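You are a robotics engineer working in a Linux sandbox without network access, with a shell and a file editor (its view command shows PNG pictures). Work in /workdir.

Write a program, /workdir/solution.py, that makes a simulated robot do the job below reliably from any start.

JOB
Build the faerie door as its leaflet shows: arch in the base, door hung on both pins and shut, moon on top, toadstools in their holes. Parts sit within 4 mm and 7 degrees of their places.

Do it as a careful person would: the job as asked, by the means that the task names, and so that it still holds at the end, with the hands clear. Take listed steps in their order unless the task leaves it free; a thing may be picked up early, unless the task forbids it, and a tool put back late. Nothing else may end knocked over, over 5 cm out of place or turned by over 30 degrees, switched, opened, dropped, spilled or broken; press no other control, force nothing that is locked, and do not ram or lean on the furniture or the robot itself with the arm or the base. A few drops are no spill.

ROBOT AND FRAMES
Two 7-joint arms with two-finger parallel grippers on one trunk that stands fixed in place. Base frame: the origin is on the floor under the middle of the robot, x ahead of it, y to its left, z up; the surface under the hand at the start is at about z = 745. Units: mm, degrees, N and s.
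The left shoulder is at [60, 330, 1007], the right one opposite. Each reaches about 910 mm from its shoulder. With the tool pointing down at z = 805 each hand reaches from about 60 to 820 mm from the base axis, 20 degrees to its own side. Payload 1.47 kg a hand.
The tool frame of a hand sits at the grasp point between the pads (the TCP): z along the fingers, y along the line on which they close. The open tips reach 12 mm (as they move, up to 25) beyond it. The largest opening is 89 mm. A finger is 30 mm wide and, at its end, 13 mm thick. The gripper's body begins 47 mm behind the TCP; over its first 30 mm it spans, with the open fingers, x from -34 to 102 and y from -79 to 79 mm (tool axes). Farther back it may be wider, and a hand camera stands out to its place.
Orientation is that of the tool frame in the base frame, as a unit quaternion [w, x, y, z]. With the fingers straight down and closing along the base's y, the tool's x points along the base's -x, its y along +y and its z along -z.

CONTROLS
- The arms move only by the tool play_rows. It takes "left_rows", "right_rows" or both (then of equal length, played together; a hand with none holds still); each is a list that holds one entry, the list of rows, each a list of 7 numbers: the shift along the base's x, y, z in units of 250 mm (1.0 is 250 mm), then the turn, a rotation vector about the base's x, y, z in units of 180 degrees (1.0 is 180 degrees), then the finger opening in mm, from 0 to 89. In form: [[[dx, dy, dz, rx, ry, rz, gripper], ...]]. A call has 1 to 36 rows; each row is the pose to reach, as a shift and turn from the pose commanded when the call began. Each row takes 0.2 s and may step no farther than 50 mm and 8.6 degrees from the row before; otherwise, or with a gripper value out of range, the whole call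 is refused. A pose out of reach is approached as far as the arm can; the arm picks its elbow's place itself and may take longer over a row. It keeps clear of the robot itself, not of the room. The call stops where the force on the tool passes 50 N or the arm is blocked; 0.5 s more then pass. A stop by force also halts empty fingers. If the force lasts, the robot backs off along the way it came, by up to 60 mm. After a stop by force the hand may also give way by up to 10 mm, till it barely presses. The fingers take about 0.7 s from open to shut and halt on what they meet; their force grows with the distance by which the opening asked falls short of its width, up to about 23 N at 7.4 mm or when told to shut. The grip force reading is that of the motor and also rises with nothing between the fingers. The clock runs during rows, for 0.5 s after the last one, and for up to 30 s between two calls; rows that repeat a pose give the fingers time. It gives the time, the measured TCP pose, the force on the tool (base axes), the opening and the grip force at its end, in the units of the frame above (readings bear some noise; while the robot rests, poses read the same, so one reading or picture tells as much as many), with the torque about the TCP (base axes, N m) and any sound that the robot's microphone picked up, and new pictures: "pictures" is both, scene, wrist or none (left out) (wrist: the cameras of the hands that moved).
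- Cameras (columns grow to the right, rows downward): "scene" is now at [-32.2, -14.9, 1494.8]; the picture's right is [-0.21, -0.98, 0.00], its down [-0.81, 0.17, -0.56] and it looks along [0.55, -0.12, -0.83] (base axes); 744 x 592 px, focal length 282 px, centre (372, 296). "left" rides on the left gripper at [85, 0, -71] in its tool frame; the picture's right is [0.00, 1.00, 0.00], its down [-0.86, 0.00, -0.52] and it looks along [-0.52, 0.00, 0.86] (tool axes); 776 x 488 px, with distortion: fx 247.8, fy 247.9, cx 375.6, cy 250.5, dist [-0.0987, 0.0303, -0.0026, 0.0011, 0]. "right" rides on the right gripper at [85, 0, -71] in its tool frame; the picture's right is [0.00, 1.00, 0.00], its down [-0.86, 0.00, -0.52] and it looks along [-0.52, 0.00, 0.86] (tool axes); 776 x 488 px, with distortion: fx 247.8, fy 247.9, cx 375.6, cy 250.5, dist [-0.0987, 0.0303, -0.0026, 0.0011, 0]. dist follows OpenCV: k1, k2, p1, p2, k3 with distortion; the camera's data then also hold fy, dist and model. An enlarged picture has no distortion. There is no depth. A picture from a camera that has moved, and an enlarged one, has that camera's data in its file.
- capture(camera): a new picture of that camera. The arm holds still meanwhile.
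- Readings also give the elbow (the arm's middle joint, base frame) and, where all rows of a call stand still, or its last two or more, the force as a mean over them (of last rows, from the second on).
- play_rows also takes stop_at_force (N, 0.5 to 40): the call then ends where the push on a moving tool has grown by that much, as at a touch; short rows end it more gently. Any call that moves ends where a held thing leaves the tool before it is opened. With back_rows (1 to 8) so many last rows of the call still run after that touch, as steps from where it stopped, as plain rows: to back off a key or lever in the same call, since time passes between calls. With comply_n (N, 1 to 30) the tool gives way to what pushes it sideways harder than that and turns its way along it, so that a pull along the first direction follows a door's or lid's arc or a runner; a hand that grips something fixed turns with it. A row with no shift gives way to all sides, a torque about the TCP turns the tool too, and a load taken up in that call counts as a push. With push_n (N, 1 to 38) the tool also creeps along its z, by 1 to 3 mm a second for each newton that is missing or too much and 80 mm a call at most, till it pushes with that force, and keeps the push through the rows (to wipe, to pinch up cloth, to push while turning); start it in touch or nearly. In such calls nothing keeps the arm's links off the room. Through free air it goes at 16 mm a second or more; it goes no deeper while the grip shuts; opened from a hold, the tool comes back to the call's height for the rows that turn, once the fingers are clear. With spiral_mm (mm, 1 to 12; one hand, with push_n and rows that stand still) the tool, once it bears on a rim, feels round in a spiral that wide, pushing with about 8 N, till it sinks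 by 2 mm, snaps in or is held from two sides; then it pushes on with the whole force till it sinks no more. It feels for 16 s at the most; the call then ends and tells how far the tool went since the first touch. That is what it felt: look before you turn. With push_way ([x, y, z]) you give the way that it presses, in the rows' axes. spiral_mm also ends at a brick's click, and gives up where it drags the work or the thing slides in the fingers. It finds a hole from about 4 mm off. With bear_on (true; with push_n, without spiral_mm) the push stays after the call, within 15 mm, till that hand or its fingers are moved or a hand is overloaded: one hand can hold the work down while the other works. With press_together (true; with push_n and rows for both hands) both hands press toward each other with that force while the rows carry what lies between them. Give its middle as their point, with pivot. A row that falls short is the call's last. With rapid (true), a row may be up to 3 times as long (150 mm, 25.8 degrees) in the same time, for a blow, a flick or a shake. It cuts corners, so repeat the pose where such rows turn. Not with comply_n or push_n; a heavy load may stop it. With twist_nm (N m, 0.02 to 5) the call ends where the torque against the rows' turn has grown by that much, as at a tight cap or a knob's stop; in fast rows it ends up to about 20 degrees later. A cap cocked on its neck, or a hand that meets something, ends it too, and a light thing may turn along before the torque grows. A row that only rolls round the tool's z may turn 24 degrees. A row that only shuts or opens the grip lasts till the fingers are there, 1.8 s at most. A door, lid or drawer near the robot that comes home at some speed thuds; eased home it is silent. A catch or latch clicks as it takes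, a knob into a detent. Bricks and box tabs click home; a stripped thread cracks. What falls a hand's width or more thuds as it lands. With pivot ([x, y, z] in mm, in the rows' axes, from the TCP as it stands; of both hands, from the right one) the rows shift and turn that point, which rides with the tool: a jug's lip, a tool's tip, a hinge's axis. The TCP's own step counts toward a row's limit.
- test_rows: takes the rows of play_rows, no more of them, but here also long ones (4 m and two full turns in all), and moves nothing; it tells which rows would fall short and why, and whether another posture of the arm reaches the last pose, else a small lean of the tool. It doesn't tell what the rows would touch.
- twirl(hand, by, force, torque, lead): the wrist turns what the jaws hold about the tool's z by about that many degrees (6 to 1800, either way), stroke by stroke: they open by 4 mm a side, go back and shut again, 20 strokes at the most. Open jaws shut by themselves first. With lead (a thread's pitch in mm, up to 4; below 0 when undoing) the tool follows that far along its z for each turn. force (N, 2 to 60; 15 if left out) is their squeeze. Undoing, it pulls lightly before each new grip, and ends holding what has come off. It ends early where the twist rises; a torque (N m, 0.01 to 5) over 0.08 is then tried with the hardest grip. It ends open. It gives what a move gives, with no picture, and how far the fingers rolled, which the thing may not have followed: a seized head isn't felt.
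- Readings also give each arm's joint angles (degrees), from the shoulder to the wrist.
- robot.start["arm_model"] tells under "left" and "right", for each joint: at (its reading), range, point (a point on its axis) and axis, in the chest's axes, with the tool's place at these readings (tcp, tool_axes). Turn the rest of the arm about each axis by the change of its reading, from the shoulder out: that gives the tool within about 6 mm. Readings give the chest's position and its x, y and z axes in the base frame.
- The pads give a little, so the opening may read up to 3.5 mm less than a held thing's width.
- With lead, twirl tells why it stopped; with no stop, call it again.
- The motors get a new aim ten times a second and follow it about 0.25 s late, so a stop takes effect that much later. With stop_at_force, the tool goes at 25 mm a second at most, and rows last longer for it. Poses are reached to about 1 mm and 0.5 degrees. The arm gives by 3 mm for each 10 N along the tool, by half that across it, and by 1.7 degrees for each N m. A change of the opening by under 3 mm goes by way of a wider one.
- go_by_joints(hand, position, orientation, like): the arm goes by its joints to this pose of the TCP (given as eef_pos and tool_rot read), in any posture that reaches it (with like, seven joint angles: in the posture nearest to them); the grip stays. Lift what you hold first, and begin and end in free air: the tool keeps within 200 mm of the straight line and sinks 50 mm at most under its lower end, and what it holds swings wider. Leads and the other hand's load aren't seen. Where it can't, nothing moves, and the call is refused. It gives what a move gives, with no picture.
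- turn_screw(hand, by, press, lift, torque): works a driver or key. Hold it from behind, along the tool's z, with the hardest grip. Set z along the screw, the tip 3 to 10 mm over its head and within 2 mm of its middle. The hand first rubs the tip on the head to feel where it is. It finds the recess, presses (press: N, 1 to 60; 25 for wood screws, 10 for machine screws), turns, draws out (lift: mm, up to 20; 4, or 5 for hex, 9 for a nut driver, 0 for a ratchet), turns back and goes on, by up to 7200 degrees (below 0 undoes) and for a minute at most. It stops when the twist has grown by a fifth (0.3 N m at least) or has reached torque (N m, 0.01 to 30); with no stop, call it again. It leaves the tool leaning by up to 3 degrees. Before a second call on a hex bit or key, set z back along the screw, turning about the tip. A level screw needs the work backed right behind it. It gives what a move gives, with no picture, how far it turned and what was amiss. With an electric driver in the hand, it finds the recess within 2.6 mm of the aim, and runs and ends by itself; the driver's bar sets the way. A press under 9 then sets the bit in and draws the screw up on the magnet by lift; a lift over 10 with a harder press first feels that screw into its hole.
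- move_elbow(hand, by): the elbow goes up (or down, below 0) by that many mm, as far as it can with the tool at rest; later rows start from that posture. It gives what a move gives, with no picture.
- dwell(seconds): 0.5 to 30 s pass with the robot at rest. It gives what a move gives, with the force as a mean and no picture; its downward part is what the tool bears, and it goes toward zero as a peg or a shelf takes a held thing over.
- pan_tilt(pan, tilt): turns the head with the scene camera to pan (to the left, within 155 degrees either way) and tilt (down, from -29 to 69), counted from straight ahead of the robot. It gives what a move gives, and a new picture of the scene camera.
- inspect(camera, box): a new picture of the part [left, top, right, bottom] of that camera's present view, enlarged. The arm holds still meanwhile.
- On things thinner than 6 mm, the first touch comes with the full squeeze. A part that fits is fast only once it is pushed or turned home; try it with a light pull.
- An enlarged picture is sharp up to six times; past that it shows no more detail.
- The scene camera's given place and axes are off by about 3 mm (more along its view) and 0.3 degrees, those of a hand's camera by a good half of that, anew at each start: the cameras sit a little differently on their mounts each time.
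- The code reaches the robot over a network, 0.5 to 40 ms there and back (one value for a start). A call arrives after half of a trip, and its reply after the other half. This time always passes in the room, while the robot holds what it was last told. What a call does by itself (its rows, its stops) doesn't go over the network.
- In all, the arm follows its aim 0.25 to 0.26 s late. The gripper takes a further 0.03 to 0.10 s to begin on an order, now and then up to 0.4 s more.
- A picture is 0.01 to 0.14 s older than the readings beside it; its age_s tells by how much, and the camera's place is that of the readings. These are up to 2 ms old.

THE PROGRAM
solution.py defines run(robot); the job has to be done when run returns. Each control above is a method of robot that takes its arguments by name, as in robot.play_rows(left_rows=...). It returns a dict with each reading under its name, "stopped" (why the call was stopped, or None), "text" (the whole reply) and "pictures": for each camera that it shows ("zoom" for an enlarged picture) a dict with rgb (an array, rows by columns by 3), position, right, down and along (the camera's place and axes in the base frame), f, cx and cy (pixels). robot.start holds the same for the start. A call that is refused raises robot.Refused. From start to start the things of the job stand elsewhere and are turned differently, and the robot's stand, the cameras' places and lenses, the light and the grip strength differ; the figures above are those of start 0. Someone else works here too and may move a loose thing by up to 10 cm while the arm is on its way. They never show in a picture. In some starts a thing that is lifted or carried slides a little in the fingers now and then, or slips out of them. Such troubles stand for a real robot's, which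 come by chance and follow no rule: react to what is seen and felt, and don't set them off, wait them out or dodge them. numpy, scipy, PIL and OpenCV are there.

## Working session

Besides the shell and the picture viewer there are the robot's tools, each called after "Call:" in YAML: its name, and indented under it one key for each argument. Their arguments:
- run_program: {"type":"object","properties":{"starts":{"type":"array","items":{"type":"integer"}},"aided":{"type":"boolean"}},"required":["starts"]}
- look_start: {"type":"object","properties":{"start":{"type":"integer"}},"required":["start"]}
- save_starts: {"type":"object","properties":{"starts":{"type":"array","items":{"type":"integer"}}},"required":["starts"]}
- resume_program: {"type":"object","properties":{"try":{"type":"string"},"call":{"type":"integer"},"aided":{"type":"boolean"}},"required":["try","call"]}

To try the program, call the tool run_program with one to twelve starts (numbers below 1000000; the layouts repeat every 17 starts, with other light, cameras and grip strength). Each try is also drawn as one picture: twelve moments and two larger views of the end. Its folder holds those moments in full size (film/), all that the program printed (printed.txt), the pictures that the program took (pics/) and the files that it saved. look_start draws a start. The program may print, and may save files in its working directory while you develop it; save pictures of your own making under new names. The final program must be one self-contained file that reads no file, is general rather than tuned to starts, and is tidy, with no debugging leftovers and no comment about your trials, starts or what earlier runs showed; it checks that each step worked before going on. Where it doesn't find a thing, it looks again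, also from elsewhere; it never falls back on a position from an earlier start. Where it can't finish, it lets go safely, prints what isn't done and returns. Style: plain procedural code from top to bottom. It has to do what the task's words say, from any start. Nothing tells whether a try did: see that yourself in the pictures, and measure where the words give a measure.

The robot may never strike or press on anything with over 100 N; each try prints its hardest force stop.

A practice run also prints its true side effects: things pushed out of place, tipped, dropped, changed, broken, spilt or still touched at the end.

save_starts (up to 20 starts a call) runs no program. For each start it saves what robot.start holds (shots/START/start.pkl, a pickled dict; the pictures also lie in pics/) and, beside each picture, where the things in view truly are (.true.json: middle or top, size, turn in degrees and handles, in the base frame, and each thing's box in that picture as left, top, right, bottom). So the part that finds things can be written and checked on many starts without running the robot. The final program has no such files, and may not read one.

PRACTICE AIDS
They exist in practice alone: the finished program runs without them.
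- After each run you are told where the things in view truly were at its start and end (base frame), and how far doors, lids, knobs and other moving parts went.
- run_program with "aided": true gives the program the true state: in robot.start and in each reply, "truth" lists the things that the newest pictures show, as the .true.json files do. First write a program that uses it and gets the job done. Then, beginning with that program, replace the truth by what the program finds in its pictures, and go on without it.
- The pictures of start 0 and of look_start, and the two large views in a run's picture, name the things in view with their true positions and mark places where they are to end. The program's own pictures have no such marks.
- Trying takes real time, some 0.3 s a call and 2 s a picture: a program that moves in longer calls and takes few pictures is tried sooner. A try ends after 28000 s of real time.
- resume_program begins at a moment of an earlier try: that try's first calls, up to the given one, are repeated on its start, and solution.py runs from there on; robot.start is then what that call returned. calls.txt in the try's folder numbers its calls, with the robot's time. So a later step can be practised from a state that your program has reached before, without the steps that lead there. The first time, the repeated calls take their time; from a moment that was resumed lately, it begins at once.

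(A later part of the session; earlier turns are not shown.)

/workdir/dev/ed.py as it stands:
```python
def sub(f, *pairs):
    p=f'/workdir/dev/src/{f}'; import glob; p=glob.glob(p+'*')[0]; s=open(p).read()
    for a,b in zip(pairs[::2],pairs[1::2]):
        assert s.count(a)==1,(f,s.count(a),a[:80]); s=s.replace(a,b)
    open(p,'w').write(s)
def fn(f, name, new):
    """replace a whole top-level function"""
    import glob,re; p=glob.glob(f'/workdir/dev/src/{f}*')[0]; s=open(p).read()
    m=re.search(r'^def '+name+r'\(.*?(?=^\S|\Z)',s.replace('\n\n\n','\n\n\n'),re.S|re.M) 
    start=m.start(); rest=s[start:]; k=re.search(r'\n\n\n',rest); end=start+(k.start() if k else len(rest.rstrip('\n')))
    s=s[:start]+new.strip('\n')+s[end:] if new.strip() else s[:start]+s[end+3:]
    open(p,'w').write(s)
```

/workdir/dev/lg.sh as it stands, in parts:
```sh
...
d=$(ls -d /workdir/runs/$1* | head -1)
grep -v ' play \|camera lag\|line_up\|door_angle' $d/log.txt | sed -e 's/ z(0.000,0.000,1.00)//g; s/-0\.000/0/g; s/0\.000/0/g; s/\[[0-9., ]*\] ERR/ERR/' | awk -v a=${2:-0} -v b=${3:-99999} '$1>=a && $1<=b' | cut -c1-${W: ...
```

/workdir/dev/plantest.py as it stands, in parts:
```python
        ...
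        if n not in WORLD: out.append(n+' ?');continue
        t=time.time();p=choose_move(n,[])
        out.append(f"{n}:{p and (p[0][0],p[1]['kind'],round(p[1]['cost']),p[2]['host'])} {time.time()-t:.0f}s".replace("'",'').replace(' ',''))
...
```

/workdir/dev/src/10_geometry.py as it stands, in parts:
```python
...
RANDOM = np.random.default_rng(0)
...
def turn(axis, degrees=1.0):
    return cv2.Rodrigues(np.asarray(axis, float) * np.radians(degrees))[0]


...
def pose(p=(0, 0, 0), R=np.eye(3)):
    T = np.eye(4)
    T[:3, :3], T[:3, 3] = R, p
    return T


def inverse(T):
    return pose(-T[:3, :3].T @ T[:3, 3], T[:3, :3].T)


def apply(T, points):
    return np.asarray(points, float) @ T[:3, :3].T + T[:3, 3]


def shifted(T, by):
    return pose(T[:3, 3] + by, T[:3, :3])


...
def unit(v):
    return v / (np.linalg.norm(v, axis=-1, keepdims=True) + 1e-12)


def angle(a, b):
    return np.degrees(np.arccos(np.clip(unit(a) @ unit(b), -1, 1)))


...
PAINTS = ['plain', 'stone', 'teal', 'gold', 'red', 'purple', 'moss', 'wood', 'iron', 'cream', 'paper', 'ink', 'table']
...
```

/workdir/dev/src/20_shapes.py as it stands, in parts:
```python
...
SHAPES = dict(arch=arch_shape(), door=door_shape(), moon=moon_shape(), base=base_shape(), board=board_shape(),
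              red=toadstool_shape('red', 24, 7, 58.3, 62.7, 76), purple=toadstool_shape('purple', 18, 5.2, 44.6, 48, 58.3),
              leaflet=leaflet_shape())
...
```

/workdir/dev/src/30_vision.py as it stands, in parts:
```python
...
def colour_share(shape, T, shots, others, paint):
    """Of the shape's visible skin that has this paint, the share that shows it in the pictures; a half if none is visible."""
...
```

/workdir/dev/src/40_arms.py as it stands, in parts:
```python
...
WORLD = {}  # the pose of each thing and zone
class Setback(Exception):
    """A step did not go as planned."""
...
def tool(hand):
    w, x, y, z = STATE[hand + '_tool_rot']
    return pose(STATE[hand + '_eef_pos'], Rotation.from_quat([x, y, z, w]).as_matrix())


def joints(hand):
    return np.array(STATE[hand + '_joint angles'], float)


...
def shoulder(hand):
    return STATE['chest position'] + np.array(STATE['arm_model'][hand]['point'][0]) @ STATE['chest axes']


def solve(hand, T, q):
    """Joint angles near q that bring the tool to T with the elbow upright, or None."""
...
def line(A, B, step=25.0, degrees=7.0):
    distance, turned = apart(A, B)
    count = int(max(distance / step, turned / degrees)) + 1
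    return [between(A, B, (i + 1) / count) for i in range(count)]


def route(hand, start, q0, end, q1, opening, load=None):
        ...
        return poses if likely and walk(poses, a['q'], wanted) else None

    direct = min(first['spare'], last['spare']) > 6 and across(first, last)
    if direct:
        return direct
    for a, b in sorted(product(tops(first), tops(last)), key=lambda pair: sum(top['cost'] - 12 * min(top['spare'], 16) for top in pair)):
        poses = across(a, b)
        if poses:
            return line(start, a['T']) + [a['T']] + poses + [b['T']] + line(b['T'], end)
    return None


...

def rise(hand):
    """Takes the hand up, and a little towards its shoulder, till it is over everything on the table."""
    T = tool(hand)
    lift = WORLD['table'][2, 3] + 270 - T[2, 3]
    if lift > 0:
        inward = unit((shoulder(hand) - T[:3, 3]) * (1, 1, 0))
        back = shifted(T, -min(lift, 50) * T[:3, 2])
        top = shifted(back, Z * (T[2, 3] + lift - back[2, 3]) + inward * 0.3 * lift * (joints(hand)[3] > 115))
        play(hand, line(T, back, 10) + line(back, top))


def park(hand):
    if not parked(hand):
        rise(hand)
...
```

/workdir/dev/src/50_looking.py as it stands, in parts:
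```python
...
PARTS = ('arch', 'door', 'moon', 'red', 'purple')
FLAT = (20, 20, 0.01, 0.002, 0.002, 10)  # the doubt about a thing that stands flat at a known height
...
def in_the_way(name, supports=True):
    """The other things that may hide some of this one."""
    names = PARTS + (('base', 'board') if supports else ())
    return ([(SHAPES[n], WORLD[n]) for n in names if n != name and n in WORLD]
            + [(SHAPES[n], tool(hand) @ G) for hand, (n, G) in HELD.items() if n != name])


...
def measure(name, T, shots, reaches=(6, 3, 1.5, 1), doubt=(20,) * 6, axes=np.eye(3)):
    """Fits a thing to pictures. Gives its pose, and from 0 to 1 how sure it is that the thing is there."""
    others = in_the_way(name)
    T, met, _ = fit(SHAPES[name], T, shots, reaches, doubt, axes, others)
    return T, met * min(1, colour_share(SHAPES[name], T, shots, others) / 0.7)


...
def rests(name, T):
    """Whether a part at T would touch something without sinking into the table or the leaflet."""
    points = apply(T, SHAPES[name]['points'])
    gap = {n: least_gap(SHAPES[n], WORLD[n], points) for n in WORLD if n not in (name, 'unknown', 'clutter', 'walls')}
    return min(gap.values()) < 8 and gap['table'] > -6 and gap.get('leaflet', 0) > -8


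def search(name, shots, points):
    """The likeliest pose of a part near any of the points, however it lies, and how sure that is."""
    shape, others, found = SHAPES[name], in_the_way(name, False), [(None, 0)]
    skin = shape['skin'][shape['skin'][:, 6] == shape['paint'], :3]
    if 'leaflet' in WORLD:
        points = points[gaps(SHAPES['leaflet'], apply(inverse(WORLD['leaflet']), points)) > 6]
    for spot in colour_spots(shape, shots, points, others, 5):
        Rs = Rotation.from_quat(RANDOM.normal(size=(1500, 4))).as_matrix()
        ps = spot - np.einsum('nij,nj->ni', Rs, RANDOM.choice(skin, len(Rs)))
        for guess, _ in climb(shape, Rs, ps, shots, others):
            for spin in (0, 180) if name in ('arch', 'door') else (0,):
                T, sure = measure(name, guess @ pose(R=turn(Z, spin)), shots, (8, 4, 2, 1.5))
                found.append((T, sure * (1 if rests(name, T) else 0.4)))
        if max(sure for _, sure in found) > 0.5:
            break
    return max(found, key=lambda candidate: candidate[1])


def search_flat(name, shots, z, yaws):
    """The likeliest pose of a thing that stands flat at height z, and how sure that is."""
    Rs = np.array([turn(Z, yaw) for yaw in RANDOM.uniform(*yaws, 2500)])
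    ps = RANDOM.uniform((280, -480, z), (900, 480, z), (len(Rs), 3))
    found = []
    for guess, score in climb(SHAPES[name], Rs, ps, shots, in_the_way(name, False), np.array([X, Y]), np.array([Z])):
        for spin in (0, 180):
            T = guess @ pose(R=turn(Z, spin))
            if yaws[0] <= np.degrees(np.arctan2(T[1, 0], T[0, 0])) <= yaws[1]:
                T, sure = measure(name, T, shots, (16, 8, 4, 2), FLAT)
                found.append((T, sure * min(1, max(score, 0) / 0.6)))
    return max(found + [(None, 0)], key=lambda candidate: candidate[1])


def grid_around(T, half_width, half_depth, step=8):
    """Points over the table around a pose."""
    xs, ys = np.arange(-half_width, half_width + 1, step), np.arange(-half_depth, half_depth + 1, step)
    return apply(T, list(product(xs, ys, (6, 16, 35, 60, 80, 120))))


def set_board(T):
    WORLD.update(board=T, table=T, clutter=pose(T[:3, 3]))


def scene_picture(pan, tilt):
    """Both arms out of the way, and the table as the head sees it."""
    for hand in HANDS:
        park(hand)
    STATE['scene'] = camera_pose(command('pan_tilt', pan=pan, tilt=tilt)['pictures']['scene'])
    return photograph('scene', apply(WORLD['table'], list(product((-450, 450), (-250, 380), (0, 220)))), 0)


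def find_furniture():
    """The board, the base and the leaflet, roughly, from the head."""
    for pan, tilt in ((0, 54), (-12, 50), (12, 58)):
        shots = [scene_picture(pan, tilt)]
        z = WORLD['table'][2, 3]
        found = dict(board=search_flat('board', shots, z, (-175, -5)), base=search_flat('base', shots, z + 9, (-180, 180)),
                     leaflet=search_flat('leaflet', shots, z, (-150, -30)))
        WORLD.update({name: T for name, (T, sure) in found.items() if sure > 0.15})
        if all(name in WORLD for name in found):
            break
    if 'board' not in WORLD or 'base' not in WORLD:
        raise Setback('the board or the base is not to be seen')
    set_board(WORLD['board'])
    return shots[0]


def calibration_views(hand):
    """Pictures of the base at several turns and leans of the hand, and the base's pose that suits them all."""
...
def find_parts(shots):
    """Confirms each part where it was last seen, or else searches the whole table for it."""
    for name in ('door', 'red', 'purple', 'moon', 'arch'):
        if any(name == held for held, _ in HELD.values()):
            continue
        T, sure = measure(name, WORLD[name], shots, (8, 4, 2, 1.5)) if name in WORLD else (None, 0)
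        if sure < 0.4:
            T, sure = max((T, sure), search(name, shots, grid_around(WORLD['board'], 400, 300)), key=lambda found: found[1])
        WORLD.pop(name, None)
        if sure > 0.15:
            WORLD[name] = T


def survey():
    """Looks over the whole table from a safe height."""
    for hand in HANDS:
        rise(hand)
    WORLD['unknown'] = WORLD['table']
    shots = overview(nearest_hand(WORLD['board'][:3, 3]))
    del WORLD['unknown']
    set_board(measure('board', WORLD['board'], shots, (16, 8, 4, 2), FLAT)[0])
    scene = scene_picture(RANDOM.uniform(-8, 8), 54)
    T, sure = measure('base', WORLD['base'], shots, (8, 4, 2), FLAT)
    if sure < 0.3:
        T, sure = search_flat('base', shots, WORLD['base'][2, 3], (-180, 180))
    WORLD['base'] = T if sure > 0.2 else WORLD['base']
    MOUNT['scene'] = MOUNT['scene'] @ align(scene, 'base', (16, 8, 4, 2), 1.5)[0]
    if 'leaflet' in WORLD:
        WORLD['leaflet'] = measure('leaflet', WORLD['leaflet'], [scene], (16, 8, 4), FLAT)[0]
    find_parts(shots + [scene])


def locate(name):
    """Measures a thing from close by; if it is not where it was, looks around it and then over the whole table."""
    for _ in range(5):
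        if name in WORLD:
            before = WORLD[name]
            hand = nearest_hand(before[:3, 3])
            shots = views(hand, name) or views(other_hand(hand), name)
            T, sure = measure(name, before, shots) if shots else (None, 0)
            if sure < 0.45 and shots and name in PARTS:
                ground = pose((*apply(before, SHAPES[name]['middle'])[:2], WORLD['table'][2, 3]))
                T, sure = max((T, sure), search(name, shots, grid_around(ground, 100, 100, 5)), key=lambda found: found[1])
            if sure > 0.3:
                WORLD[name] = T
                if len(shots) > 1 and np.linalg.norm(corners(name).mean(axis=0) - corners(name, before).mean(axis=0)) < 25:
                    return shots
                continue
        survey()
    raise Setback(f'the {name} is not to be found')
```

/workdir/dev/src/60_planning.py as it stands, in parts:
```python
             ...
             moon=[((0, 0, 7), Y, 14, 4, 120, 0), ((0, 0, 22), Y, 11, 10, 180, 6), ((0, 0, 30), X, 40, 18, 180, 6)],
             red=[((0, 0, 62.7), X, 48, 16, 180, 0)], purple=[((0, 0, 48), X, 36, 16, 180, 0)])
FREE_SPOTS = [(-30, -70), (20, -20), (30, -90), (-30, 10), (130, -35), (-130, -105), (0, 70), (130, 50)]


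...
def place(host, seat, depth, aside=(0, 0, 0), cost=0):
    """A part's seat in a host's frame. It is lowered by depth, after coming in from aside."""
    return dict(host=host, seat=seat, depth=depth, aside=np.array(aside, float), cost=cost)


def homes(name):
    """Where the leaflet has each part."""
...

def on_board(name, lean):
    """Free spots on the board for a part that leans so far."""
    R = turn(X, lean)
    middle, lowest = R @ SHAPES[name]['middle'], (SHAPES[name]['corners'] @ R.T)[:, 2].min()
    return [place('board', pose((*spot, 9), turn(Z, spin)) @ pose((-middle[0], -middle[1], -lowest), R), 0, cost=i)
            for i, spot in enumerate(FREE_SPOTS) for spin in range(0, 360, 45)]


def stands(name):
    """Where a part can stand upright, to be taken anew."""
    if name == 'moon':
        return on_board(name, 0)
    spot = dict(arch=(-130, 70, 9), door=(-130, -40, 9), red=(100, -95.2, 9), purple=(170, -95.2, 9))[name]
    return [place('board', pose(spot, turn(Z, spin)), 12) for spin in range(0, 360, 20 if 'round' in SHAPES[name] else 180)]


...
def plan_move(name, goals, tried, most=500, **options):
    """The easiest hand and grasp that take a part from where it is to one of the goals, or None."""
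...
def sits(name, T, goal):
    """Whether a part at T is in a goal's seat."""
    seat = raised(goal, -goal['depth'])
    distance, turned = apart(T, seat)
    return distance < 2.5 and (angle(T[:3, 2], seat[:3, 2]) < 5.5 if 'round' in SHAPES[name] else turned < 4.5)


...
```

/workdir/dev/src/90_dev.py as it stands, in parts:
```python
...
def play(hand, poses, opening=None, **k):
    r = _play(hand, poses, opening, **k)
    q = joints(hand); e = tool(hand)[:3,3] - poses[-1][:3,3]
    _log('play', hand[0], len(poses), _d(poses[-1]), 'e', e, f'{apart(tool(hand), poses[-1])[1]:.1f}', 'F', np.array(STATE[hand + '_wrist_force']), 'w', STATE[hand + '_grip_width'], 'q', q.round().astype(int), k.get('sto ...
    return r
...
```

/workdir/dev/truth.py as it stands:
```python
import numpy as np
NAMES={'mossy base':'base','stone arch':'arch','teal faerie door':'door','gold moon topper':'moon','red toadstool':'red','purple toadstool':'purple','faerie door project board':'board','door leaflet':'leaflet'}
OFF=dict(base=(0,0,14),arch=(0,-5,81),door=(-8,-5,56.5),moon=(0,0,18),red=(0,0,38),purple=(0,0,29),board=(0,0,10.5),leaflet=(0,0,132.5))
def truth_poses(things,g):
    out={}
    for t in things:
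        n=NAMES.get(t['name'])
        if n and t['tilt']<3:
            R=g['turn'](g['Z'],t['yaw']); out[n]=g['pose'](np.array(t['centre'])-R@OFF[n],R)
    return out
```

View /tmp/a.png

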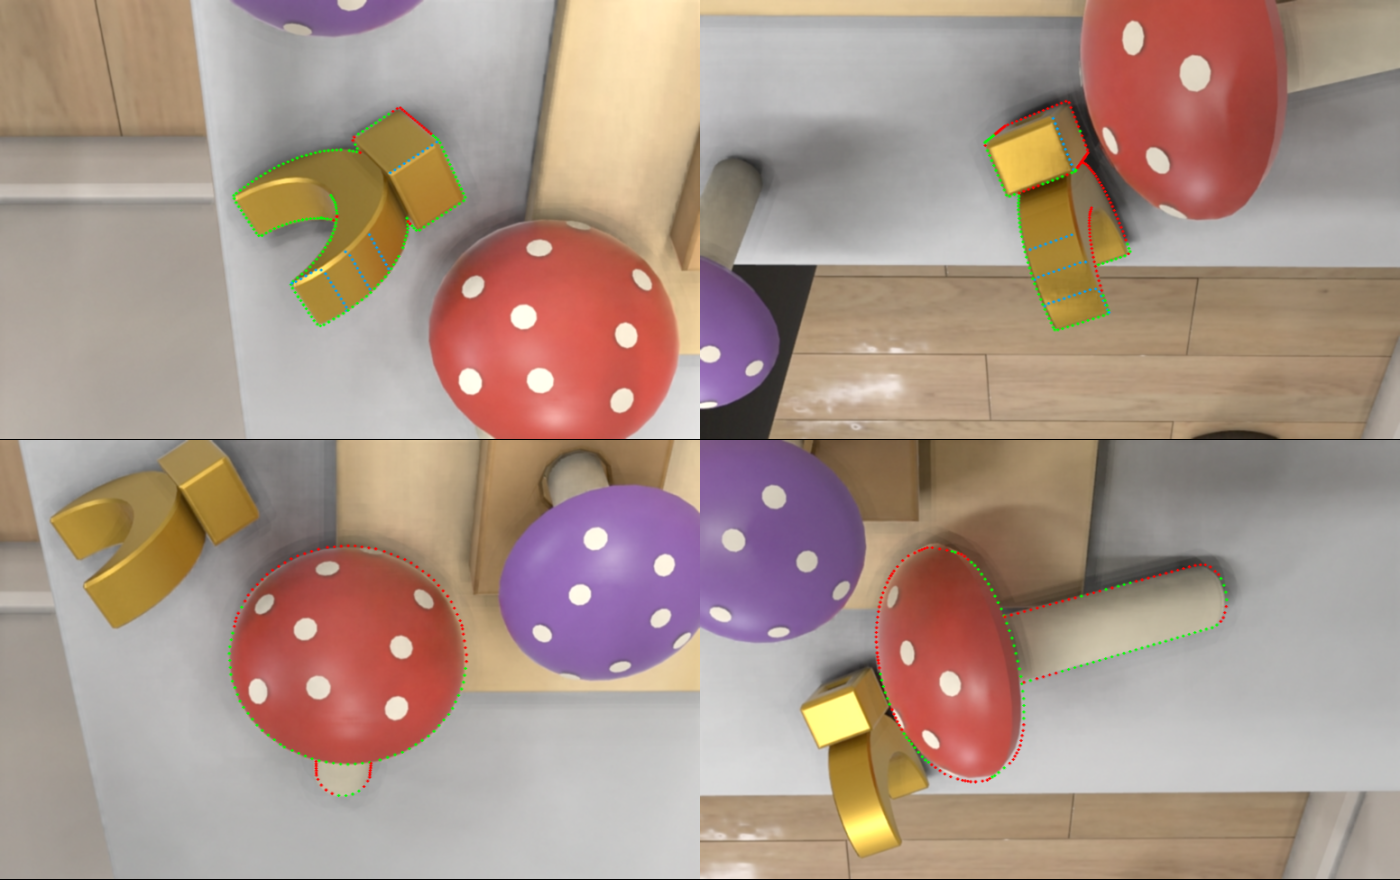

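```bash
cd /workdir; awk '$1>=56 && $1<=152' runs/014_start6/log.txt | sed -e 's/ z(0.000,0.000,1.00)//g; s/-0\.000/0/g; s/0\.000/0/g; s/ose now lies on the row.*got/TOUCH/' | cut -c1-200
```

```text
 56  215s    play r 15 <587.1,40.3,894.6 yaw90.0 z(0,-0.002,-1.00)> e [ 0.4  0.8 -0.9] 0.3 F [-0.5 -0.1  0.3] w 29.6 q [ 33  39   4  74  -3  67 -54] 4  
 57  217s    play r 1 <587.1,40.3,894.6 yaw90.0 z(0,-0.002,-1.00)> e [0.1 0.  0.4] 0.2 F [-0.6 -0.5  0.2] w 29.6 q [ 33  38   4  74  -2  67 -53] 4  
 58  222s    play r 6 <587.2,40.3,895.0 yaw89.8 z(-0.001,-0.001,-1.00)> e [ 0.   0.  -0.1] 0.1 F [-0.2 -0.2 -0.5] w 15.8 q [ 33  38   4  74  -2  67 -53]   
 59  227s    play r 9 <587.2,40.3,919.9 yaw89.8 z(0,-0.003,-1.00)> e [ 0.2 -0.6  0.5] 0.1 F [ 0.6  0.1 -0.6] w 15.8 q [ 32  38   4  72  -2  71 -53]   
 59  227s   put right goal(base<0.0,32.0,13.7 yaw0.0>) 
 60  241s    play r 20 <654.4,-194.3,944.0 yaw112.3 z(0,0,-1.00)> e [-0.6  0.  -1.8] 0.4 F [-0.1  0.3 -0.4] w 15.8 q [ 10  28   4  83  -2  69 -98]   
 61  242s    measure base [#18] <625.3,-206.2,753.9 yaw-67.7 z(0,0,1.00)> sure 0.93 moved [0.6 0. ] ERR[-0.7 -0.2 -0.1] tilt0.0/0 yaw0.3
 61  242s    line_up right goal(base<0.0,32.0,13.7 yaw0.0>) 
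 64  247s     hold arch #19 [0.8, 0.81] shift [ 0.3 -0.2  0.1] turn [ 0.1  0.1 -0.1] [0.76, 0.76] ERR[0.  0.2 1.1] tilt0.2/0 yaw0.1
 65  252s     play r 5 <654.9,-194.2,926.0 yaw112.2 z(0.003,0,-1.00)> e [-1.  -0.4  1.9] 0.4 F [-0.2 -0.4 -1.4] w 15.6 q [ 10  29   4  84  -2  67 -98] 5  
 66  253s     play r 1 <654.9,-194.2,926.0 yaw112.2 z(0.003,0,-1.00)> e [ 0.8 -0.4  0.3] 0.3 F [-0.4 -0.1  0. ] w 15.6 q [ 10  29   4  84  -2  67 -98] 5  
 67  255s     play r 1 <654.9,-194.2,926.0 yaw112.2 z(0.003,0,-1.00)> e [ 0.8  0.5 -0.4] 0.3 F [-0.2  0.4 -1.6] w 15.6 q [ 10  29   4  84  -2  67 -98] 5  
 67  255s    lower right goal(base<0.0,32.0,13.7 yaw0.0>) 
 68  263s     play r 14 <654.9,-194.2,905.2 yaw112.2 z(0.003,0,-1.00)> e [0.  0.2 2.7] 0.4 F [-0.3 -0.1  0.3] w 15.6 q [ 12  30   2  86  -1  64 -99] 3 TOUCH 
 71  268s     hold arch #22 [0.78, 0.78] shift [-0.1  0.3  0.1] turn [-0.1  0.1 -0. ] [0.76, 0.76, 0.33] ERR[0.4 0.3 0.7] tilt0.1/0 yaw-0.3
 71  268s    lower -> True
 71  268s    let_go right 
 72  272s     play r 6 <654.9,-194.0,907.9 yaw112.6 z(0.002,-0.004,-1.00)> e [0. 0. 0.] 0.0 F [-0.5  1.   0.7] w 29.8 q [ 12  30   2  86  -1  64 -99]   
 73  275s     play r 10 <654.8,-193.7,974.2 yaw112.6 z(0.002,-0.004,-1.00)> e [-0.5 -1.   0.4] 0.0 F [-0.5 -0.8  0.7] w 29.8 q [ 11  28   2  78  -1  74 -99]   
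 73  275s   locate arch 
 74  277s    play r 7 <633.6,-153.1,1003.4 yaw120.0 z(0.129,-0.224,-0.97)> e [-0.3  1.6 -0.6] 0.5 F [-0.8 -0.5 -0.1] w 88.5 q [ 22  23   2  83 -16  73 -92]   
 76  286s    play r 24 <659.8,-196.1,1010.1 yaw-0.0 z(0,0,-1.00)> e [ 0.1 -1.4  2.2] 0.2 F [-0.8 -0.2  0.2] w 88.5 q [ 21  29 -12  70   6  81   9]   
 77  289s    measure arch [#25,#26] <654.6,-194.0,766.9 yaw-67.2 z(0.002,-0.002,1.00)> sure 0.72 moved [1.1 0.3] ERR[-0.   0.3 -0.1] tilt0.2/0 yaw-0.2
 77  289s   locate -> [#25,#26]
 77  289s   measure base [#25,#26] <625.3,-206.2,754.0 yaw-67.6> sure 0.85 moved [0.  0.1] ERR[-0.7 -0.2 -0. ] tilt0.0/0 yaw0.4
 77  289s  fit_part -> True
 77  289s  fit_part door 
 77  289s   locate door 
 78  294s    play r 14 <503.3,52.1,938.6 yaw30.0 z(-0.224,-0.129,-0.97)> e [-1.  -0.2 -2.9] 0.2 F [-1.1  0.2  0.7] w 88.5 q [41 38 -2 66  4 90  9]   
 80  303s    play r 24 <464.2,65.3,938.6 yaw120.0 z(0.129,-0.224,-0.97)> e [1.2 1.5 0.9] 0.4 F [-0.2 -0.2  1.2] w 88.5 q [ 41  24  11  89 -19  73 -62]   
 81  305s    measure door [#27,#28] <476.7,40.3,753.4 yaw-89.4 z(0.003,-0.006,1.00)> sure 0.64 moved [0.4 0.7] ERR[-0.2 -0.  -0. ] tilt0.4/0 yaw0.6
 81  305s   locate -> [#27,#28]
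 81  305s   plan_move door -> [right,grasp(0, 0, 0)c4<0.0,0.0,104.4 yaw180.0 z(0,0,-1.00)>,goal(arch<-27.0,-59.3,18.0 yaw-70.0>)] (0.5s)
 81  305s   take right door grasp(0, 0, 0)c4<0.0,0.0,104.4 yaw180.0 z(0,0,-1.00)> 
 82  309s    play r 11 <477.3,39.5,911.4 yaw90.6 z(-0.003,0.006,-1.00)> e [ 0.9  0.  -1.1] 0.4 F [ 0.  -0.4  0. ] w 20.4 q [ 33  20   9 101  -3  59 -48]   
 83  312s    measure door [#29] <476.5,40.4,753.4 yaw-90.0 z(0.003,-0.006,1.00)> sure 0.75 moved [0.2 0.6] ERR[-0.3  0.1 -0. ] tilt0.4/0 yaw0.0
 84  313s    play r 1 <477.0,39.6,901.4 yaw90.0 z(-0.003,0.006,-1.00)> e [ 0.6 -0.2  0.4] 0.5 F [0.4 0.5 0.7] w 20.4 q [ 34  20   9 102  -4  58 -46]   
 85  317s    play r 12 <476.9,39.8,857.8 yaw90.0 z(-0.003,0.006,-1.00)> e [-0.9 -0.2  1.3] 0.3 F [-0.2  0.   0.1] w 20.4 q [ 33  23   9 105  -4  52 -46] 4  
 86  318s    play r 1 <476.9,39.8,857.8 yaw90.0 z(-0.003,0.006,-1.00)> e [-0.2 -0.2  0.4] 0.4 F [-0.2 -0.2  0.5] w 20.4 q [ 34  23   9 105  -4  51 -46] 4  
 87  321s    play r 6 <476.7,39.6,858.2 yaw90.0 z(0.003,0.008,-1.00)> e [0.1 0.  0. ] 0.0 F [-0.4 -0.3 -1. ] w 6.0 q [ 34  23   9 105  -4  51 -46]   
 88  326s    play r 9 <476.8,39.6,883.2 yaw90.0 z(0.003,0.008,-1.00)> e [-0.2 -0.7 -1.9] 0.0 F [ 0.2  0.3 -0.2] w 6.0 q [ 33  21   9 104  -4  54 -46]   
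 88  326s   put right goal(arch<-27.0,-59.3,18.0 yaw-70.0>) 
 89  331s    play r 12 <571.3,-200.3,927.4 yaw42.8 z(-0.002,0.002,-1.00)> e [-1.5 -1.5  2.5] 0.4 F [ 0.6  0.1 -1.1] w 6.0 q [ 18  13  -4 107   1  60 -29]   
 90  333s    measure arch [#30] <654.7,-194.3,766.9 yaw-67.4 z(0.002,-0.002,1.00)> sure 0.75 moved [0.3 0.1] ERR[ 0.1  0.1 -0.1] tilt0.2/0 yaw-0.4
 90  333s    line_up right goal(arch<-27.0,-59.3,18.0 yaw-70.0>) 
 93  337s     hold door #31 [0.65, 0.83] shift [-0.7  0.3 -0.1] turn [-0.1 -0.5 -0.4] [0.81, 0.81] ERR[ 0.1 -0.9 -0.4] tilt0.8/1 yaw-0.0
 94  341s     play r 5 <571.0,-200.3,910.3 yaw42.2 z(0.003,0.008,-1.00)> e [ 1.6  1.7 -1.7] 0.5 F [ 0.4 -0.2 -0.4] w 6.0 q [ 18  14  -4 109   2  57 -30] 5  
 95  344s     play r 5 <589.5,-192.6,909.2 yaw42.2 z(0.003,0.008,-1.00)> e [-0.4  0.1  1.2] 0.1 F [-0.3  0.2  0.2] w 6.0 q [ 21  18  -8 104   3  58 -30] 5  
 96  345s     play r 1 <589.5,-192.6,909.2 yaw42.2 z(0.003,0.008,-1.00)> e [ 0.9  0.1 -0.1] 0.1 F [0.3 0.  0.2] w 6.0 q [ 21  18  -8 104   3  58 -30] 5  
 97  346s     play r 1 <589.5,-192.6,909.2 yaw42.2 z(0.003,0.008,-1.00)> e [-0.5  0.1  0.1] 0.1 F [ 0.2 -1.3 -0.3] w 6.0 q [ 21  18  -8 104   3  58 -30] 5  
 97  346s    lower right goal(arch<-27.0,-59.3,18.0 yaw-70.0>) 
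 98  350s     play r 15 <589.4,-192.6,887.2 yaw42.2 z(0.003,0.008,-1.00)> e [-0.3  0.7 10.3] 0.4 F [ 0.3 -0.3 -0.1] w 6.0 q [ 21  18  -7 105   4  56 -30] 3 TOUCH 
 99  398s     play r 2 <589.1,-191.9,897.5 yaw41.9 z(0.001,0.013,-1.00)> e [ -4.   -2.6 -10.3] 3.5 F [ 2.5 -6.   4.3] w 6.0 q [ 20  18  -6 109   3  53 -33]   SPIRAL
100  400s     measure arch [#34] <653.4,-194.8,766.9 yaw-67.6 z(0.002,-0.002,1.00)> sure 0.08 moved [1.4 0.3] ERR[ 3.7 -0.4 -0.1] tilt0.2/4 yaw0.4
103  404s     hold door #35 [0.31, 0.2] shift [ 4.5  1.7 -7.1] turn [-1.3  1.4  0.6] [0.64, 0.64] ERR[1.7 1.1 6.4] tilt2.9/3 yaw0.1
103  404s    lower -> False
104  413s    play r 12 <569.8,-202.2,912.3 yaw42.9 z(-0.030,0.009,-1.00)> e [-1.3  6.5 -4. ] 1.5 F [ 0.5  0.6 -0.6] w 6.0 q [ 19  15  -6 107   4  60 -32]   
105  414s    measure arch [#38] <655.0,-193.8,766.9 yaw-66.9 z(0.002,-0.002,1.00)> sure 0.43 moved [0.6 0.4] ERR[ 2.4 -3.4 -0.1] tilt0.2/0 yaw-0.9
105  414s    line_up right goal(arch<-27.0,-59.3,18.0 yaw-70.0>) 
108  419s     hold door #39 [0.69, 0.78] shift [-0.9 -0.2  5. ] turn [ 0.6  0.1 -1.3] [0.54, 0.54] ERR[0.9 0.4 1.4] tilt2.1/3 yaw0.7
109  423s     play r 3 <570.6,-200.9,917.3 yaw42.1 z(-0.024,0,-1.00)> e [-0.4 -1.4 -1.1] 0.3 F [ 0.9  1.2 -0.6] w 6.0 q [ 20  14  -6 107   2  60 -29] 5  
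110  425s     play r 1 <570.6,-200.9,917.3 yaw42.1 z(-0.024,0,-1.00)> e [-0.1 -0.2  1.3] 0.2 F [ 1.3  0.9 -1. ] w 6.0 q [ 20  14  -6 107   2  60 -30] 5  
111  426s     play r 1 <570.6,-200.9,917.3 yaw42.1 z(-0.024,0,-1.00)> e [-0.2 -0.4  0.3] 0.3 F [-0.5  0.3  0.7] w 6.0 q [ 20  14  -6 107   2  60 -29] 5  
114  431s     hold door #42 [0.66, 0.78] shift [-0.1  0.2 -0.1] turn [-0.  -0.2 -0.4] [0.51, 0.51] ERR[1.1 0.2 1.5] tilt0.3/1 yaw1.4
115  434s     play r 3 <570.3,-200.8,908.2 yaw41.7 z(-0.022,0.002,-1.00)> e [0.4 1.1 0.3] 0.5 F [ 0.1 -0.6 -1.2] w 6.0 q [ 20  15  -6 108   2  58 -30] 5  
116  437s     play r 5 <588.7,-193.0,907.1 yaw41.7 z(-0.022,0.002,-1.00)> e [ 0.3 -0.1  0.7] 0.3 F [0.2 0.4 0.2] w 6.0 q [ 20  19  -6 103   3  60 -29] 5  
116  437s    lower right goal(arch<-27.0,-59.3,18.0 yaw-70.0>) 
117  441s     play r 16 <588.6,-192.9,885.1 yaw41.7 z(-0.022,0.002,-1.00)> e [ 0.5  0.3 19.5] 0.3 F [-0.6  0.1  0.6] w 6.0 q [ 20  19  -6 103   3  60 -29] 3 TOUCH 
118  487s     play r 2 <589.1,-192.6,904.6 yaw41.5 z(-0.024,0.006,-1.00)> e [ 0.1 -1.5 -1. ] 2.6 F [-0.5 -0.4  4.4] w 6.0 q [ 19  18  -5 104   2  58 -32]   SPIRAL
119  489s     measure arch [#45] <653.1,-194.1,766.9 yaw-67.3 z(0.002,-0.002,1.00)> sure 0.09 moved [1.9 0.4] ERR[ 3.5 -2.7 -0.1] tilt0.2/2 yaw-0.3
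122  493s     hold door #46 [0.47, 0.34] shift [0.4 3.  1.3] turn [0.5 0.4 0.9] [0.69, 0.69] ERR[ 4.5 -2.5  0.3] tilt1.1/1 yaw0.6
122  493s    lower -> False
123  500s    play r 10 <567.8,-197.8,918.5 yaw42.5 z(-0.021,-0.010,-1.00)> e [-0.9 -1.5 -3.2] 0.8 F [ 0.4  0.2 -0.9] w 6.0 q [ 20  14  -5 107   1  60 -28]   
124  501s    measure arch [#49] <653.7,-193.6,766.9 yaw-66.7 z(0.002,-0.002,1.00)> sure 0.52 moved [1.3 0.2] ERR[ 1.1 -3.3 -0.1] tilt0.2/0 yaw-0.7
124  501s    line_up right goal(arch<-27.0,-59.3,18.0 yaw-70.0>) 
127  505s     hold door #50 [0.69, 0.81] shift [-2.5 -1.5  0.4] turn [0.2 0.1 0.3] [0.66, 0.66] ERR[ 1.  -3.7 -0.5] tilt0.9/1 yaw0.7
128  508s     play r 2 <569.2,-197.0,918.9 yaw43.0 z(-0.019,-0.013,-1.00)> e [0.5 1.4 0.4] 0.2 F [ 0.8  0.  -0.6] w 6.0 q [ 20  14  -5 107   1  60 -29] 5  
129  509s     play r 1 <569.2,-197.0,918.9 yaw43.0 z(-0.019,-0.013,-1.00)> e [ 0.5 -0.4 -1.1] 0.3 F [ 0.5 -0.4  0. ] w 6.0 q [ 19  14  -5 107   1  60 -29] 5  
130  510s     play r 1 <569.2,-197.0,918.9 yaw43.0 z(-0.019,-0.013,-1.00)> e [-0.5  0.1  0.7] 0.6 F [ 0.3  0.4 -0.7] w 6.0 q [ 20  14  -5 108   0  60 -28] 5  
133  514s     hold door #53 [0.65, 0.8] shift [-0.8 -0.4  0.3] turn [ 0.  -0.2  0.1] [0.67, 0.67] ERR[ 1.  -3.5 -0.5] tilt0.3/0 yaw0.1
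134  516s     play r 3 <569.8,-196.9,910.2 yaw43.1 z(-0.017,-0.011,-1.00)> e [ 0.1 -1.  -0.9] 0.4 F [ 0.2  0.5 -0.5] w 6.0 q [ 19  15  -5 108   1  59 -30] 5  
135  519s     play r 6 <588.2,-189.0,909.1 yaw43.1 z(-0.017,-0.011,-1.00)> e [-0.2  0.7  1.1] 0.3 F [-0.6  0.8 -0.2] w 6.0 q [ 19  18  -5 102   2  60 -29] 5  
136  520s     play r 1 <588.2,-189.0,909.1 yaw43.1 z(-0.017,-0.011,-1.00)> e [-0.1 -0.6 -0.2] 0.3 F [-0.6  0.  -0.7] w 6.0 q [ 19  18  -5 103   2  60 -29] 5  
136  520s    lower right goal(arch<-27.0,-59.3,18.0 yaw-70.0>) 
137  525s     play r 15 <588.1,-189.0,887.1 yaw43.1 z(-0.017,-0.011,-1.00)> e [-0.4  0.4  2.7] 0.2 F [-0.3  0.2  0.5] w 6.0 q [ 19  20  -5 104   1  57 -29] 3 TOUCH 
140  531s     hold door #56 [0.67, 0.86] shift [ 0.5  0.8 -0.5] turn [-0.5 -0.1  0.1] [0.69, 0.69] ERR[ 1.4 -3.8  0.2] tilt0.4/0 yaw0.3
140  531s    lower -> True
140  531s    let_go right 
141  536s     play r 6 <587.7,-188.6,889.8 yaw43.2 z(-0.015,-0.012,-1.00)> e [0.1 0.  0. ] 0.0 F [ 1.  -0.5  0.6] w 19.8 q [ 19  20  -5 104   1  57 -29]   
142  538s     play r 8 <588.5,-187.9,943.7 yaw43.2 z(-0.015,-0.012,-1.00)> e [-1.3  0.2 -0.4] 0.0 F [ 0.3 -0.5  0.1] w 19.8 q [ 19  16  -4 100   1  65 -29]   
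142  538s   locate door 
143  543s    play r 20 <590.3,-163.6,971.1 yaw90.0 z(0,-0.259,-0.97)> e [ 1.5  0.7 -0. ] 0.2 F [-0.3  0.2 -0.6] w 88.9 q [ 22  21   1  88 -14  77 -63]   
145  553s    play r 30 <559.3,-190.8,971.1 yaw180.0 z(0.259,0,-0.97)> e [-0.1 -1.7 -0.5] 0.3 F [-0.3 -0.3  0.1] w 88.9 q [  10   -1    7  122   -6   45 -160]   
146  554s    measure door [#59,#60] <587.9,-188.6,783.1 yaw-136.6 z(-0.039,-0.022,1.00)> sure 0.74 moved [4.7 2.6] ERR[ 0.1  0.3 -0.2] tilt2.6/3 yaw0.4
146  554s   locate -> [#59,#60]
146  555s   measure arch [#59,#60] <652.9,-190.3,767.6 yaw-66.2 z(-0.031,-0.013,1.00)> sure 0.84 moved [3.5 2. ] ERR[0.6 0.1 0.3] tilt1.9/2 yaw0.8
146  555s   door_angle -> 70.35 (0.0s)
146  555s   shut_door 
146  555s    door_angle -> 70.35 (0.0s)
148  566s    play r 43 <560.9,-167.1,942.1 yaw-58.9 z(0.121,-0.135,-0.98)> e [-0.8  0.5 -1. ] 0.1 F [ 0.4  1.1 -0.7] w 0.2 q [ 21  10   1 111 -12  56  87]   
149  569s    play r 9 <560.9,-167.1,897.1 yaw-58.9 z(0.121,-0.135,-0.98)> e [ 1.1 -0.7 -1.1] 0.1 F [-0.2 -1.  -0.1] w 0.2 q [ 21  13   1 114 -13  50  88] 5  
150  581s    play r 29 <622.0,-210.3,898.4 yaw26.8 z(0.185,0.091,-0.98)> e [0.3 0.5 0.7] 0.2 F [-0.7  0.3  0.3] w 0.2 q [  2  17  10 111   1  41 -16] 4  
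151  584s    play r 9 <613.2,-213.8,943.8 yaw26.7 z(0.184,0.095,-0.98)> e [-1.   0.7  0.5] 0.1 F [-0.2  0.1  0.1] w 0.2 q [  2  11  10 110   2  47 -17]   
151  584s   locate door 
152  591s    play r 27 <638.0,-226.3,970.5 yaw-90.0 z(0,0.259,-0.97)> e [ 1.  -1.1  0.4] 0.3 F [ 0.  -1.2  0. ] w 88.5 q [ 7 22 -2 89 17 69 88]   
```

```bash
cd /workdir; grep -c SPIRAL runs/014_*/log.txt; grep -h -B1 SPIRAL runs/014_start{3,5,15}/log.txt | cut -c1-170; grep -h "TOUCH\|3 ose now" runs/014_start{3,5}/log.txt | cut -c1-150; grep -h END runs/014_start3/log.txt; nproc; free -g | head -2
```

```text
runs/014_start15/log.txt:1
runs/014_start3/log.txt:0
runs/014_start5/log.txt:0
runs/014_start6/log.txt:3
 70  263s     play l 14 <503.7,-93.3,909.6 yaw26.1 z(-0.006,0.000,-1.00)> e [ 0.3  0.3 16. ] 0.3 F [ 0.1 -0.8 -0.6] w 16.1 q [40 30  5 83 -3 67 71] 3 ose now lies on the 
 71  318s     play l 2 <504.0,-93.0,925.6 yaw26.2 z(-0.002,-0.000,-1.00)> e [ -1.8   0.6 -13.5] 0.9 F [ 0.8 -2.2  4. ] w 16.1 q [39 30  6 85 -3 65 70]   SPIRAL
 65  248s     play l 15 <478.9,-162.4,905.1 yaw-53.4 z(-0.010,0.009,-1.00)> e [0.2 0.  2.3] 0.3 F [-0.3  0.3  0. ] w 15.8 q [ 40  40  15  72 -10  70  
 95  355s     play r 15 <542.9,-149.9,887.2 yaw-123.9 z(-0.005,0.008,-1.00)> e [-0.   0.2  3. ] 0.2 F [ 0.2 -0.1 -0.4] w 6.1 q [ 41  14 -22 113   7  5
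133  517s     play l 11 <481.8,-166.5,953.9 yaw-53.4 z(0.019,-0.018,-1.00)> e [ 0.7 -0.1  2.9] 0.2 F [-0.8 -0.8  0.1] w 10.9 q [49 37  1 67 -1 74 -4] 
165  604s     play r 15 <484.9,-72.4,833.3 yaw36.4 z(0.018,0.000,-1.00)> e [0.5 0.5 2.5] 0.4 F [-0.1  0.3  0.3] w 47.3 q [ 32  15   0 121  -1  43  -4]
193  696s     play r 15 <570.7,-186.1,819.9 yaw-23.6 z(0.000,-0.004,-1.00)> e [ 0.2 -0.2  2.4] 0.2 F [0.8 0.2 0.5] w 34.5 q [ 26  23 -11 113   6  45  
 69  267s     play r 14 <531.4,-177.3,904.5 yaw135.8 z(-0.006,0.006,-1.00)> e [0.7 0.7 3. ] 0.3 F [-0.3  0.  -0.2] w 15.6 q [  13    9    5  116   -1 
102  373s     play r 15 <470.7,-201.0,887.2 yaw65.7 z(-0.000,-0.002,-1.00)> e [-0.9 -0.2  3.3] 0.1 F [ 1.1 -0.5  0.6] w 6.0 q [ 14  -2   3 132   0  50
211  763s  END arch <-0.1,31.8,13.3 yaw-0.3 z(-0.001,-0.003,1.00)>
211  763s  END door <-2.1,-14.1,18.6 yaw-2.4 z(0.029,0.011,1.00)>
211  763s  END moon <-0.4,-0.5,152.9 yaw179.1 z(0.002,0.012,1.00)>
211  763s  END red <70.1,-25.0,12.7 yaw-0.2 z(-0.024,-0.031,1.00)>
211  763s  END purple <-73.7,-27.5,12.2 yaw119.9 z(0.007,-0.013,1.00)>
2
               total        used        free      shared  buff/cache   available
Mem:               3           0           3           0           0           3
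```

```bash
cd /workdir; cat > /tmp/e.py <<'EOF'
exec(open('/workdir/dev/ed.py').read())
# ---- looking
sub('50',"""    return T, met * min(1, colour_share(SHAPES[name], T, shots, others) / 0.7)
""",'''    return T, met * min(1, colour_share(SHAPES[name], T, shots, others, SHAPES[name]['paint']) / 0.7)


def measure_part(name, T, shots, reaches=(6, 3, 1.5, 1)):
    """Like measure. The arch and the door look much alike from front and back, so their ironwork decides which it is."""
    found = [measure(name, T @ pose(R=turn(Z, spin)), shots, reaches) for spin in ((0, 180) if name in ('arch', 'door') else (0,))]
    return max(found, key=lambda it: it[1] + 0.5 * colour_share(SHAPES[name], it[0], shots, in_the_way(name), PAINTS.index('iron')))
''',
"""            for spin in (0, 180) if name in ('arch', 'door') else (0,):
                T, sure = measure(name, guess @ pose(R=turn(Z, spin)), shots, (8, 4, 2, 1.5))
                found.append((T, sure * (1 if rests(name, T) else 0.4)))
""","""            T, sure = measure_part(name, guess, shots, (8, 4, 2, 1.5))
            found.append((T, sure * (1 if rests(name, T) else 0.4)))
""",
"T, sure = measure(name, WORLD[name], shots, (8, 4, 2, 1.5)) if name in WORLD","T, sure = measure_part(name, WORLD[name], shots, (8, 4, 2, 1.5)) if name in WORLD",
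"T, sure = measure(name, before, shots) if shots","T, sure = measure_part(name, before, shots) if shots",
"def search_flat(name, shots, z, yaws):","def search_flat(name, shots, z, yaws, ahead=(280, 800)):",
"ps = RANDOM.uniform((280, -480, z), (900, 480, z), (len(Rs), 3))","ps = RANDOM.uniform((ahead[0], -480, z), (ahead[1], 480, z), (len(Rs), 3))",
"""    if 'leaflet' in WORLD:
        WORLD['leaflet'] = measure('leaflet', WORLD['leaflet'], [scene], (16, 8, 4), FLAT)[0]
""","""    T, sure = search_leaflet([scene])
    if sure > 0.2:
        WORLD['leaflet'] = T
""",
"""def grid_around(""",'''def search_leaflet(shots):
    """The leaflet stands behind the board, facing the robot."""
    x, _, z = WORLD['table'][:3, 3]
    return search_flat('leaflet', shots, z, (-125, -55), (x + 150, x + 450))


def grid_around(''')
fn('50','find_furniture','''
def find_furniture():
    """The board, the base and the leaflet, roughly, from the head; it looks again where it is in doubt."""
    best = dict(board=0.15, base=0.15, leaflet=0.15)
    for pan, tilt in ((0, 52), (-12, 47), (12, 56)):
        shots, z = [scene_picture(pan, tilt)], WORLD['table'][2, 3]
        for name in best:
            T, sure = (search_flat(name, shots, z, (-175, -5)) if name == 'board' else
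                       search_flat(name, shots, z + 9, (-180, 180)) if name == 'base' else search_leaflet(shots))
            if sure > best[name]:
                WORLD[name], best[name] = T, sure
                set_board(WORLD.get('board', WORLD['table'])) if name == 'board' else None
        if min(best.values()) > 0.3:
            break
    if 'board' not in WORLD or 'base' not in WORLD:
        raise Setback('the board or the base is not to be seen')
''')
sub('50',"""                set_board(WORLD.get('board', WORLD['table'])) if name == 'board' else None
""","""                if name == 'board':
                    set_board(T)
""","scene_picture(RANDOM.uniform(-8, 8), 54)","scene_picture(RANDOM.uniform(-8, 8), 52)")
# ---- arms
fn('40','rise','''
def rise(hand):
    """Takes the hand up till it is over everything on the table, and towards its shoulder where it would not reach."""
    T, height = tool(hand), WORLD['table'][2, 3] + 270
    if T[2, 3] < height - 5:
        inward = unit((shoulder(hand) - T[:3, 3]) * (1, 1, 0))
        path = line(T, shifted(T, -min(height - T[2, 3], 30) * T[:3, 2]), 8)
        while path[-1][2, 3] < height - 5:
            steps = [shifted(path[-1], 20 * Z + mm * inward) for mm in (0, 10, 20, 30, 40)]
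            postures = [solve(hand, step, joints(hand)) for step in steps]
            path.append(next((step for step, q in zip(steps, postures) if q is not None and q[3] > 40), steps[-1]))
        play(hand, path)
''')
sub('40',"return line(start, a['T']) + [a['T']] + poses + [b['T']] + line(b['T'], end)","return line(start, a['T'], 18) + [a['T']] + poses + [b['T']] + line(b['T'], end, 14)")
# ---- planning
sub('60',"""red=[((0, 0, 62.7), X, 48, 16, 180, 0)], purple=[((0, 0, 48), X, 36, 16, 180, 0)])
FREE_SPOTS = [(-30, -70), (20, -20), (30, -90), (-30, 10), (130, -35), (-130, -105), (0, 70), (130, 50)]
""","""red=[((0, 0, 62.7), X, 48, 16, 180, 0), ((0, 0, 34), X, 14, 8, 120, 15)],
             purple=[((0, 0, 48), X, 36, 16, 180, 0), ((0, 0, 22), X, 10.4, 7, 120, 15)])
# The turns from upright at which each part lies still.
LYING = dict(arch=[-90 * X, 86 * X], door=[-90 * X, 86 * X], moon=[-92 * X, 92 * X, 66 * Y, -66 * Y], red=[74 * X], purple=[74 * X])
""")
fn('60','on_board','''
def on_board(name, lean):
    """The roomiest spots on the board for a part that leans so, best with its top towards the robot."""
    R, spots = turn(lean), np.array(list(product(range(-170, 171, 34), range(-100, 101, 25))))
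    middle, lowest = R @ SHAPES[name]['middle'], (SHAPES[name]['corners'] @ R.T)[:, 2].min()
    taken = np.vstack([apply(inverse(WORLD['board']) @ WORLD[n], SHAPES[n]['points'])
                       for n in (*PARTS, 'base', 'board') if n in WORLD and n != name])
    taken = taken[taken[:, 2] > 12]
    clear = (np.linalg.norm(spots[:, None] - taken[:, :2], axis=2) - 0.3 * taken[:, 2]).min(axis=1)
    return [place('board', pose((*spots[i], 9), turn(Z, spin)) @ pose((-middle[0], -middle[1], -lowest), R), 0,
                  cost=0.15 * (clear.max() - clear[i]) + 6 * (1 + (turn(Z, spin) @ R)[1, 2]))
            for i in np.argsort(-clear)[:10] for spin in range(0, 360, 30)]
''')
sub('60',"return on_board(name, 0)","return on_board(name, 0 * X)")
fn('60','beds','''
def beds(name, T):
    """Where a part can lie: a list of places for each way of lying, the least turn from T first."""
    leans = sorted(LYING[name], key=lambda lean: angle(turn(lean)[2], T[2, :3]))
    return [on_board(name, lean) for lean in leans]
''')
fn('60','choose_move','''
def plan_aside(name, tried):
    """A move to where a part is out of the way and easier to take: upright if that can be done, else lying."""
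    ways = [] if standing(name) else [(stands(name), dict(extra=6, most=70)), (stands(name), {})]
    ways += [(goals, options) for options in (dict(extra=3), {}, dict(ignore=('clutter',))) for goals in beds(name, WORLD[name])]
    return next(filter(None, (plan_move(name, goals, tried, **options) for goals, options in ways)), None)


def plan_home(name, tried):
    """A move straight to a part's place, with as much room to spare as there is."""
    ways = dict(extra=6, most=30), dict(extra=2, most=45), {}
    return next(filter(None, (plan_move(name, homes(name), tried, **options) for options in ways)), None)


def standing(name):
    return any(sits(name, WORLD[name], goal) for goal in stands(name)) if name != 'moon' else False
''')
EOF
python3 /tmp/e.py; grep -n "ignore=('clutter'" dev/src/*.py; python3 dev/plantest.py 0 2>&1 | tail -3
```

```text
dev/src/60_planning.py:214:    ways += [(goals, options) for options in (dict(extra=3), {}, dict(ignore=('clutter',))) for goals in beds(name, WORLD[name])]
    t=time.time();p=choose_move(n,[])
                    ^^^^^^^^^^^
NameError: name 'choose_move' is not defined
```

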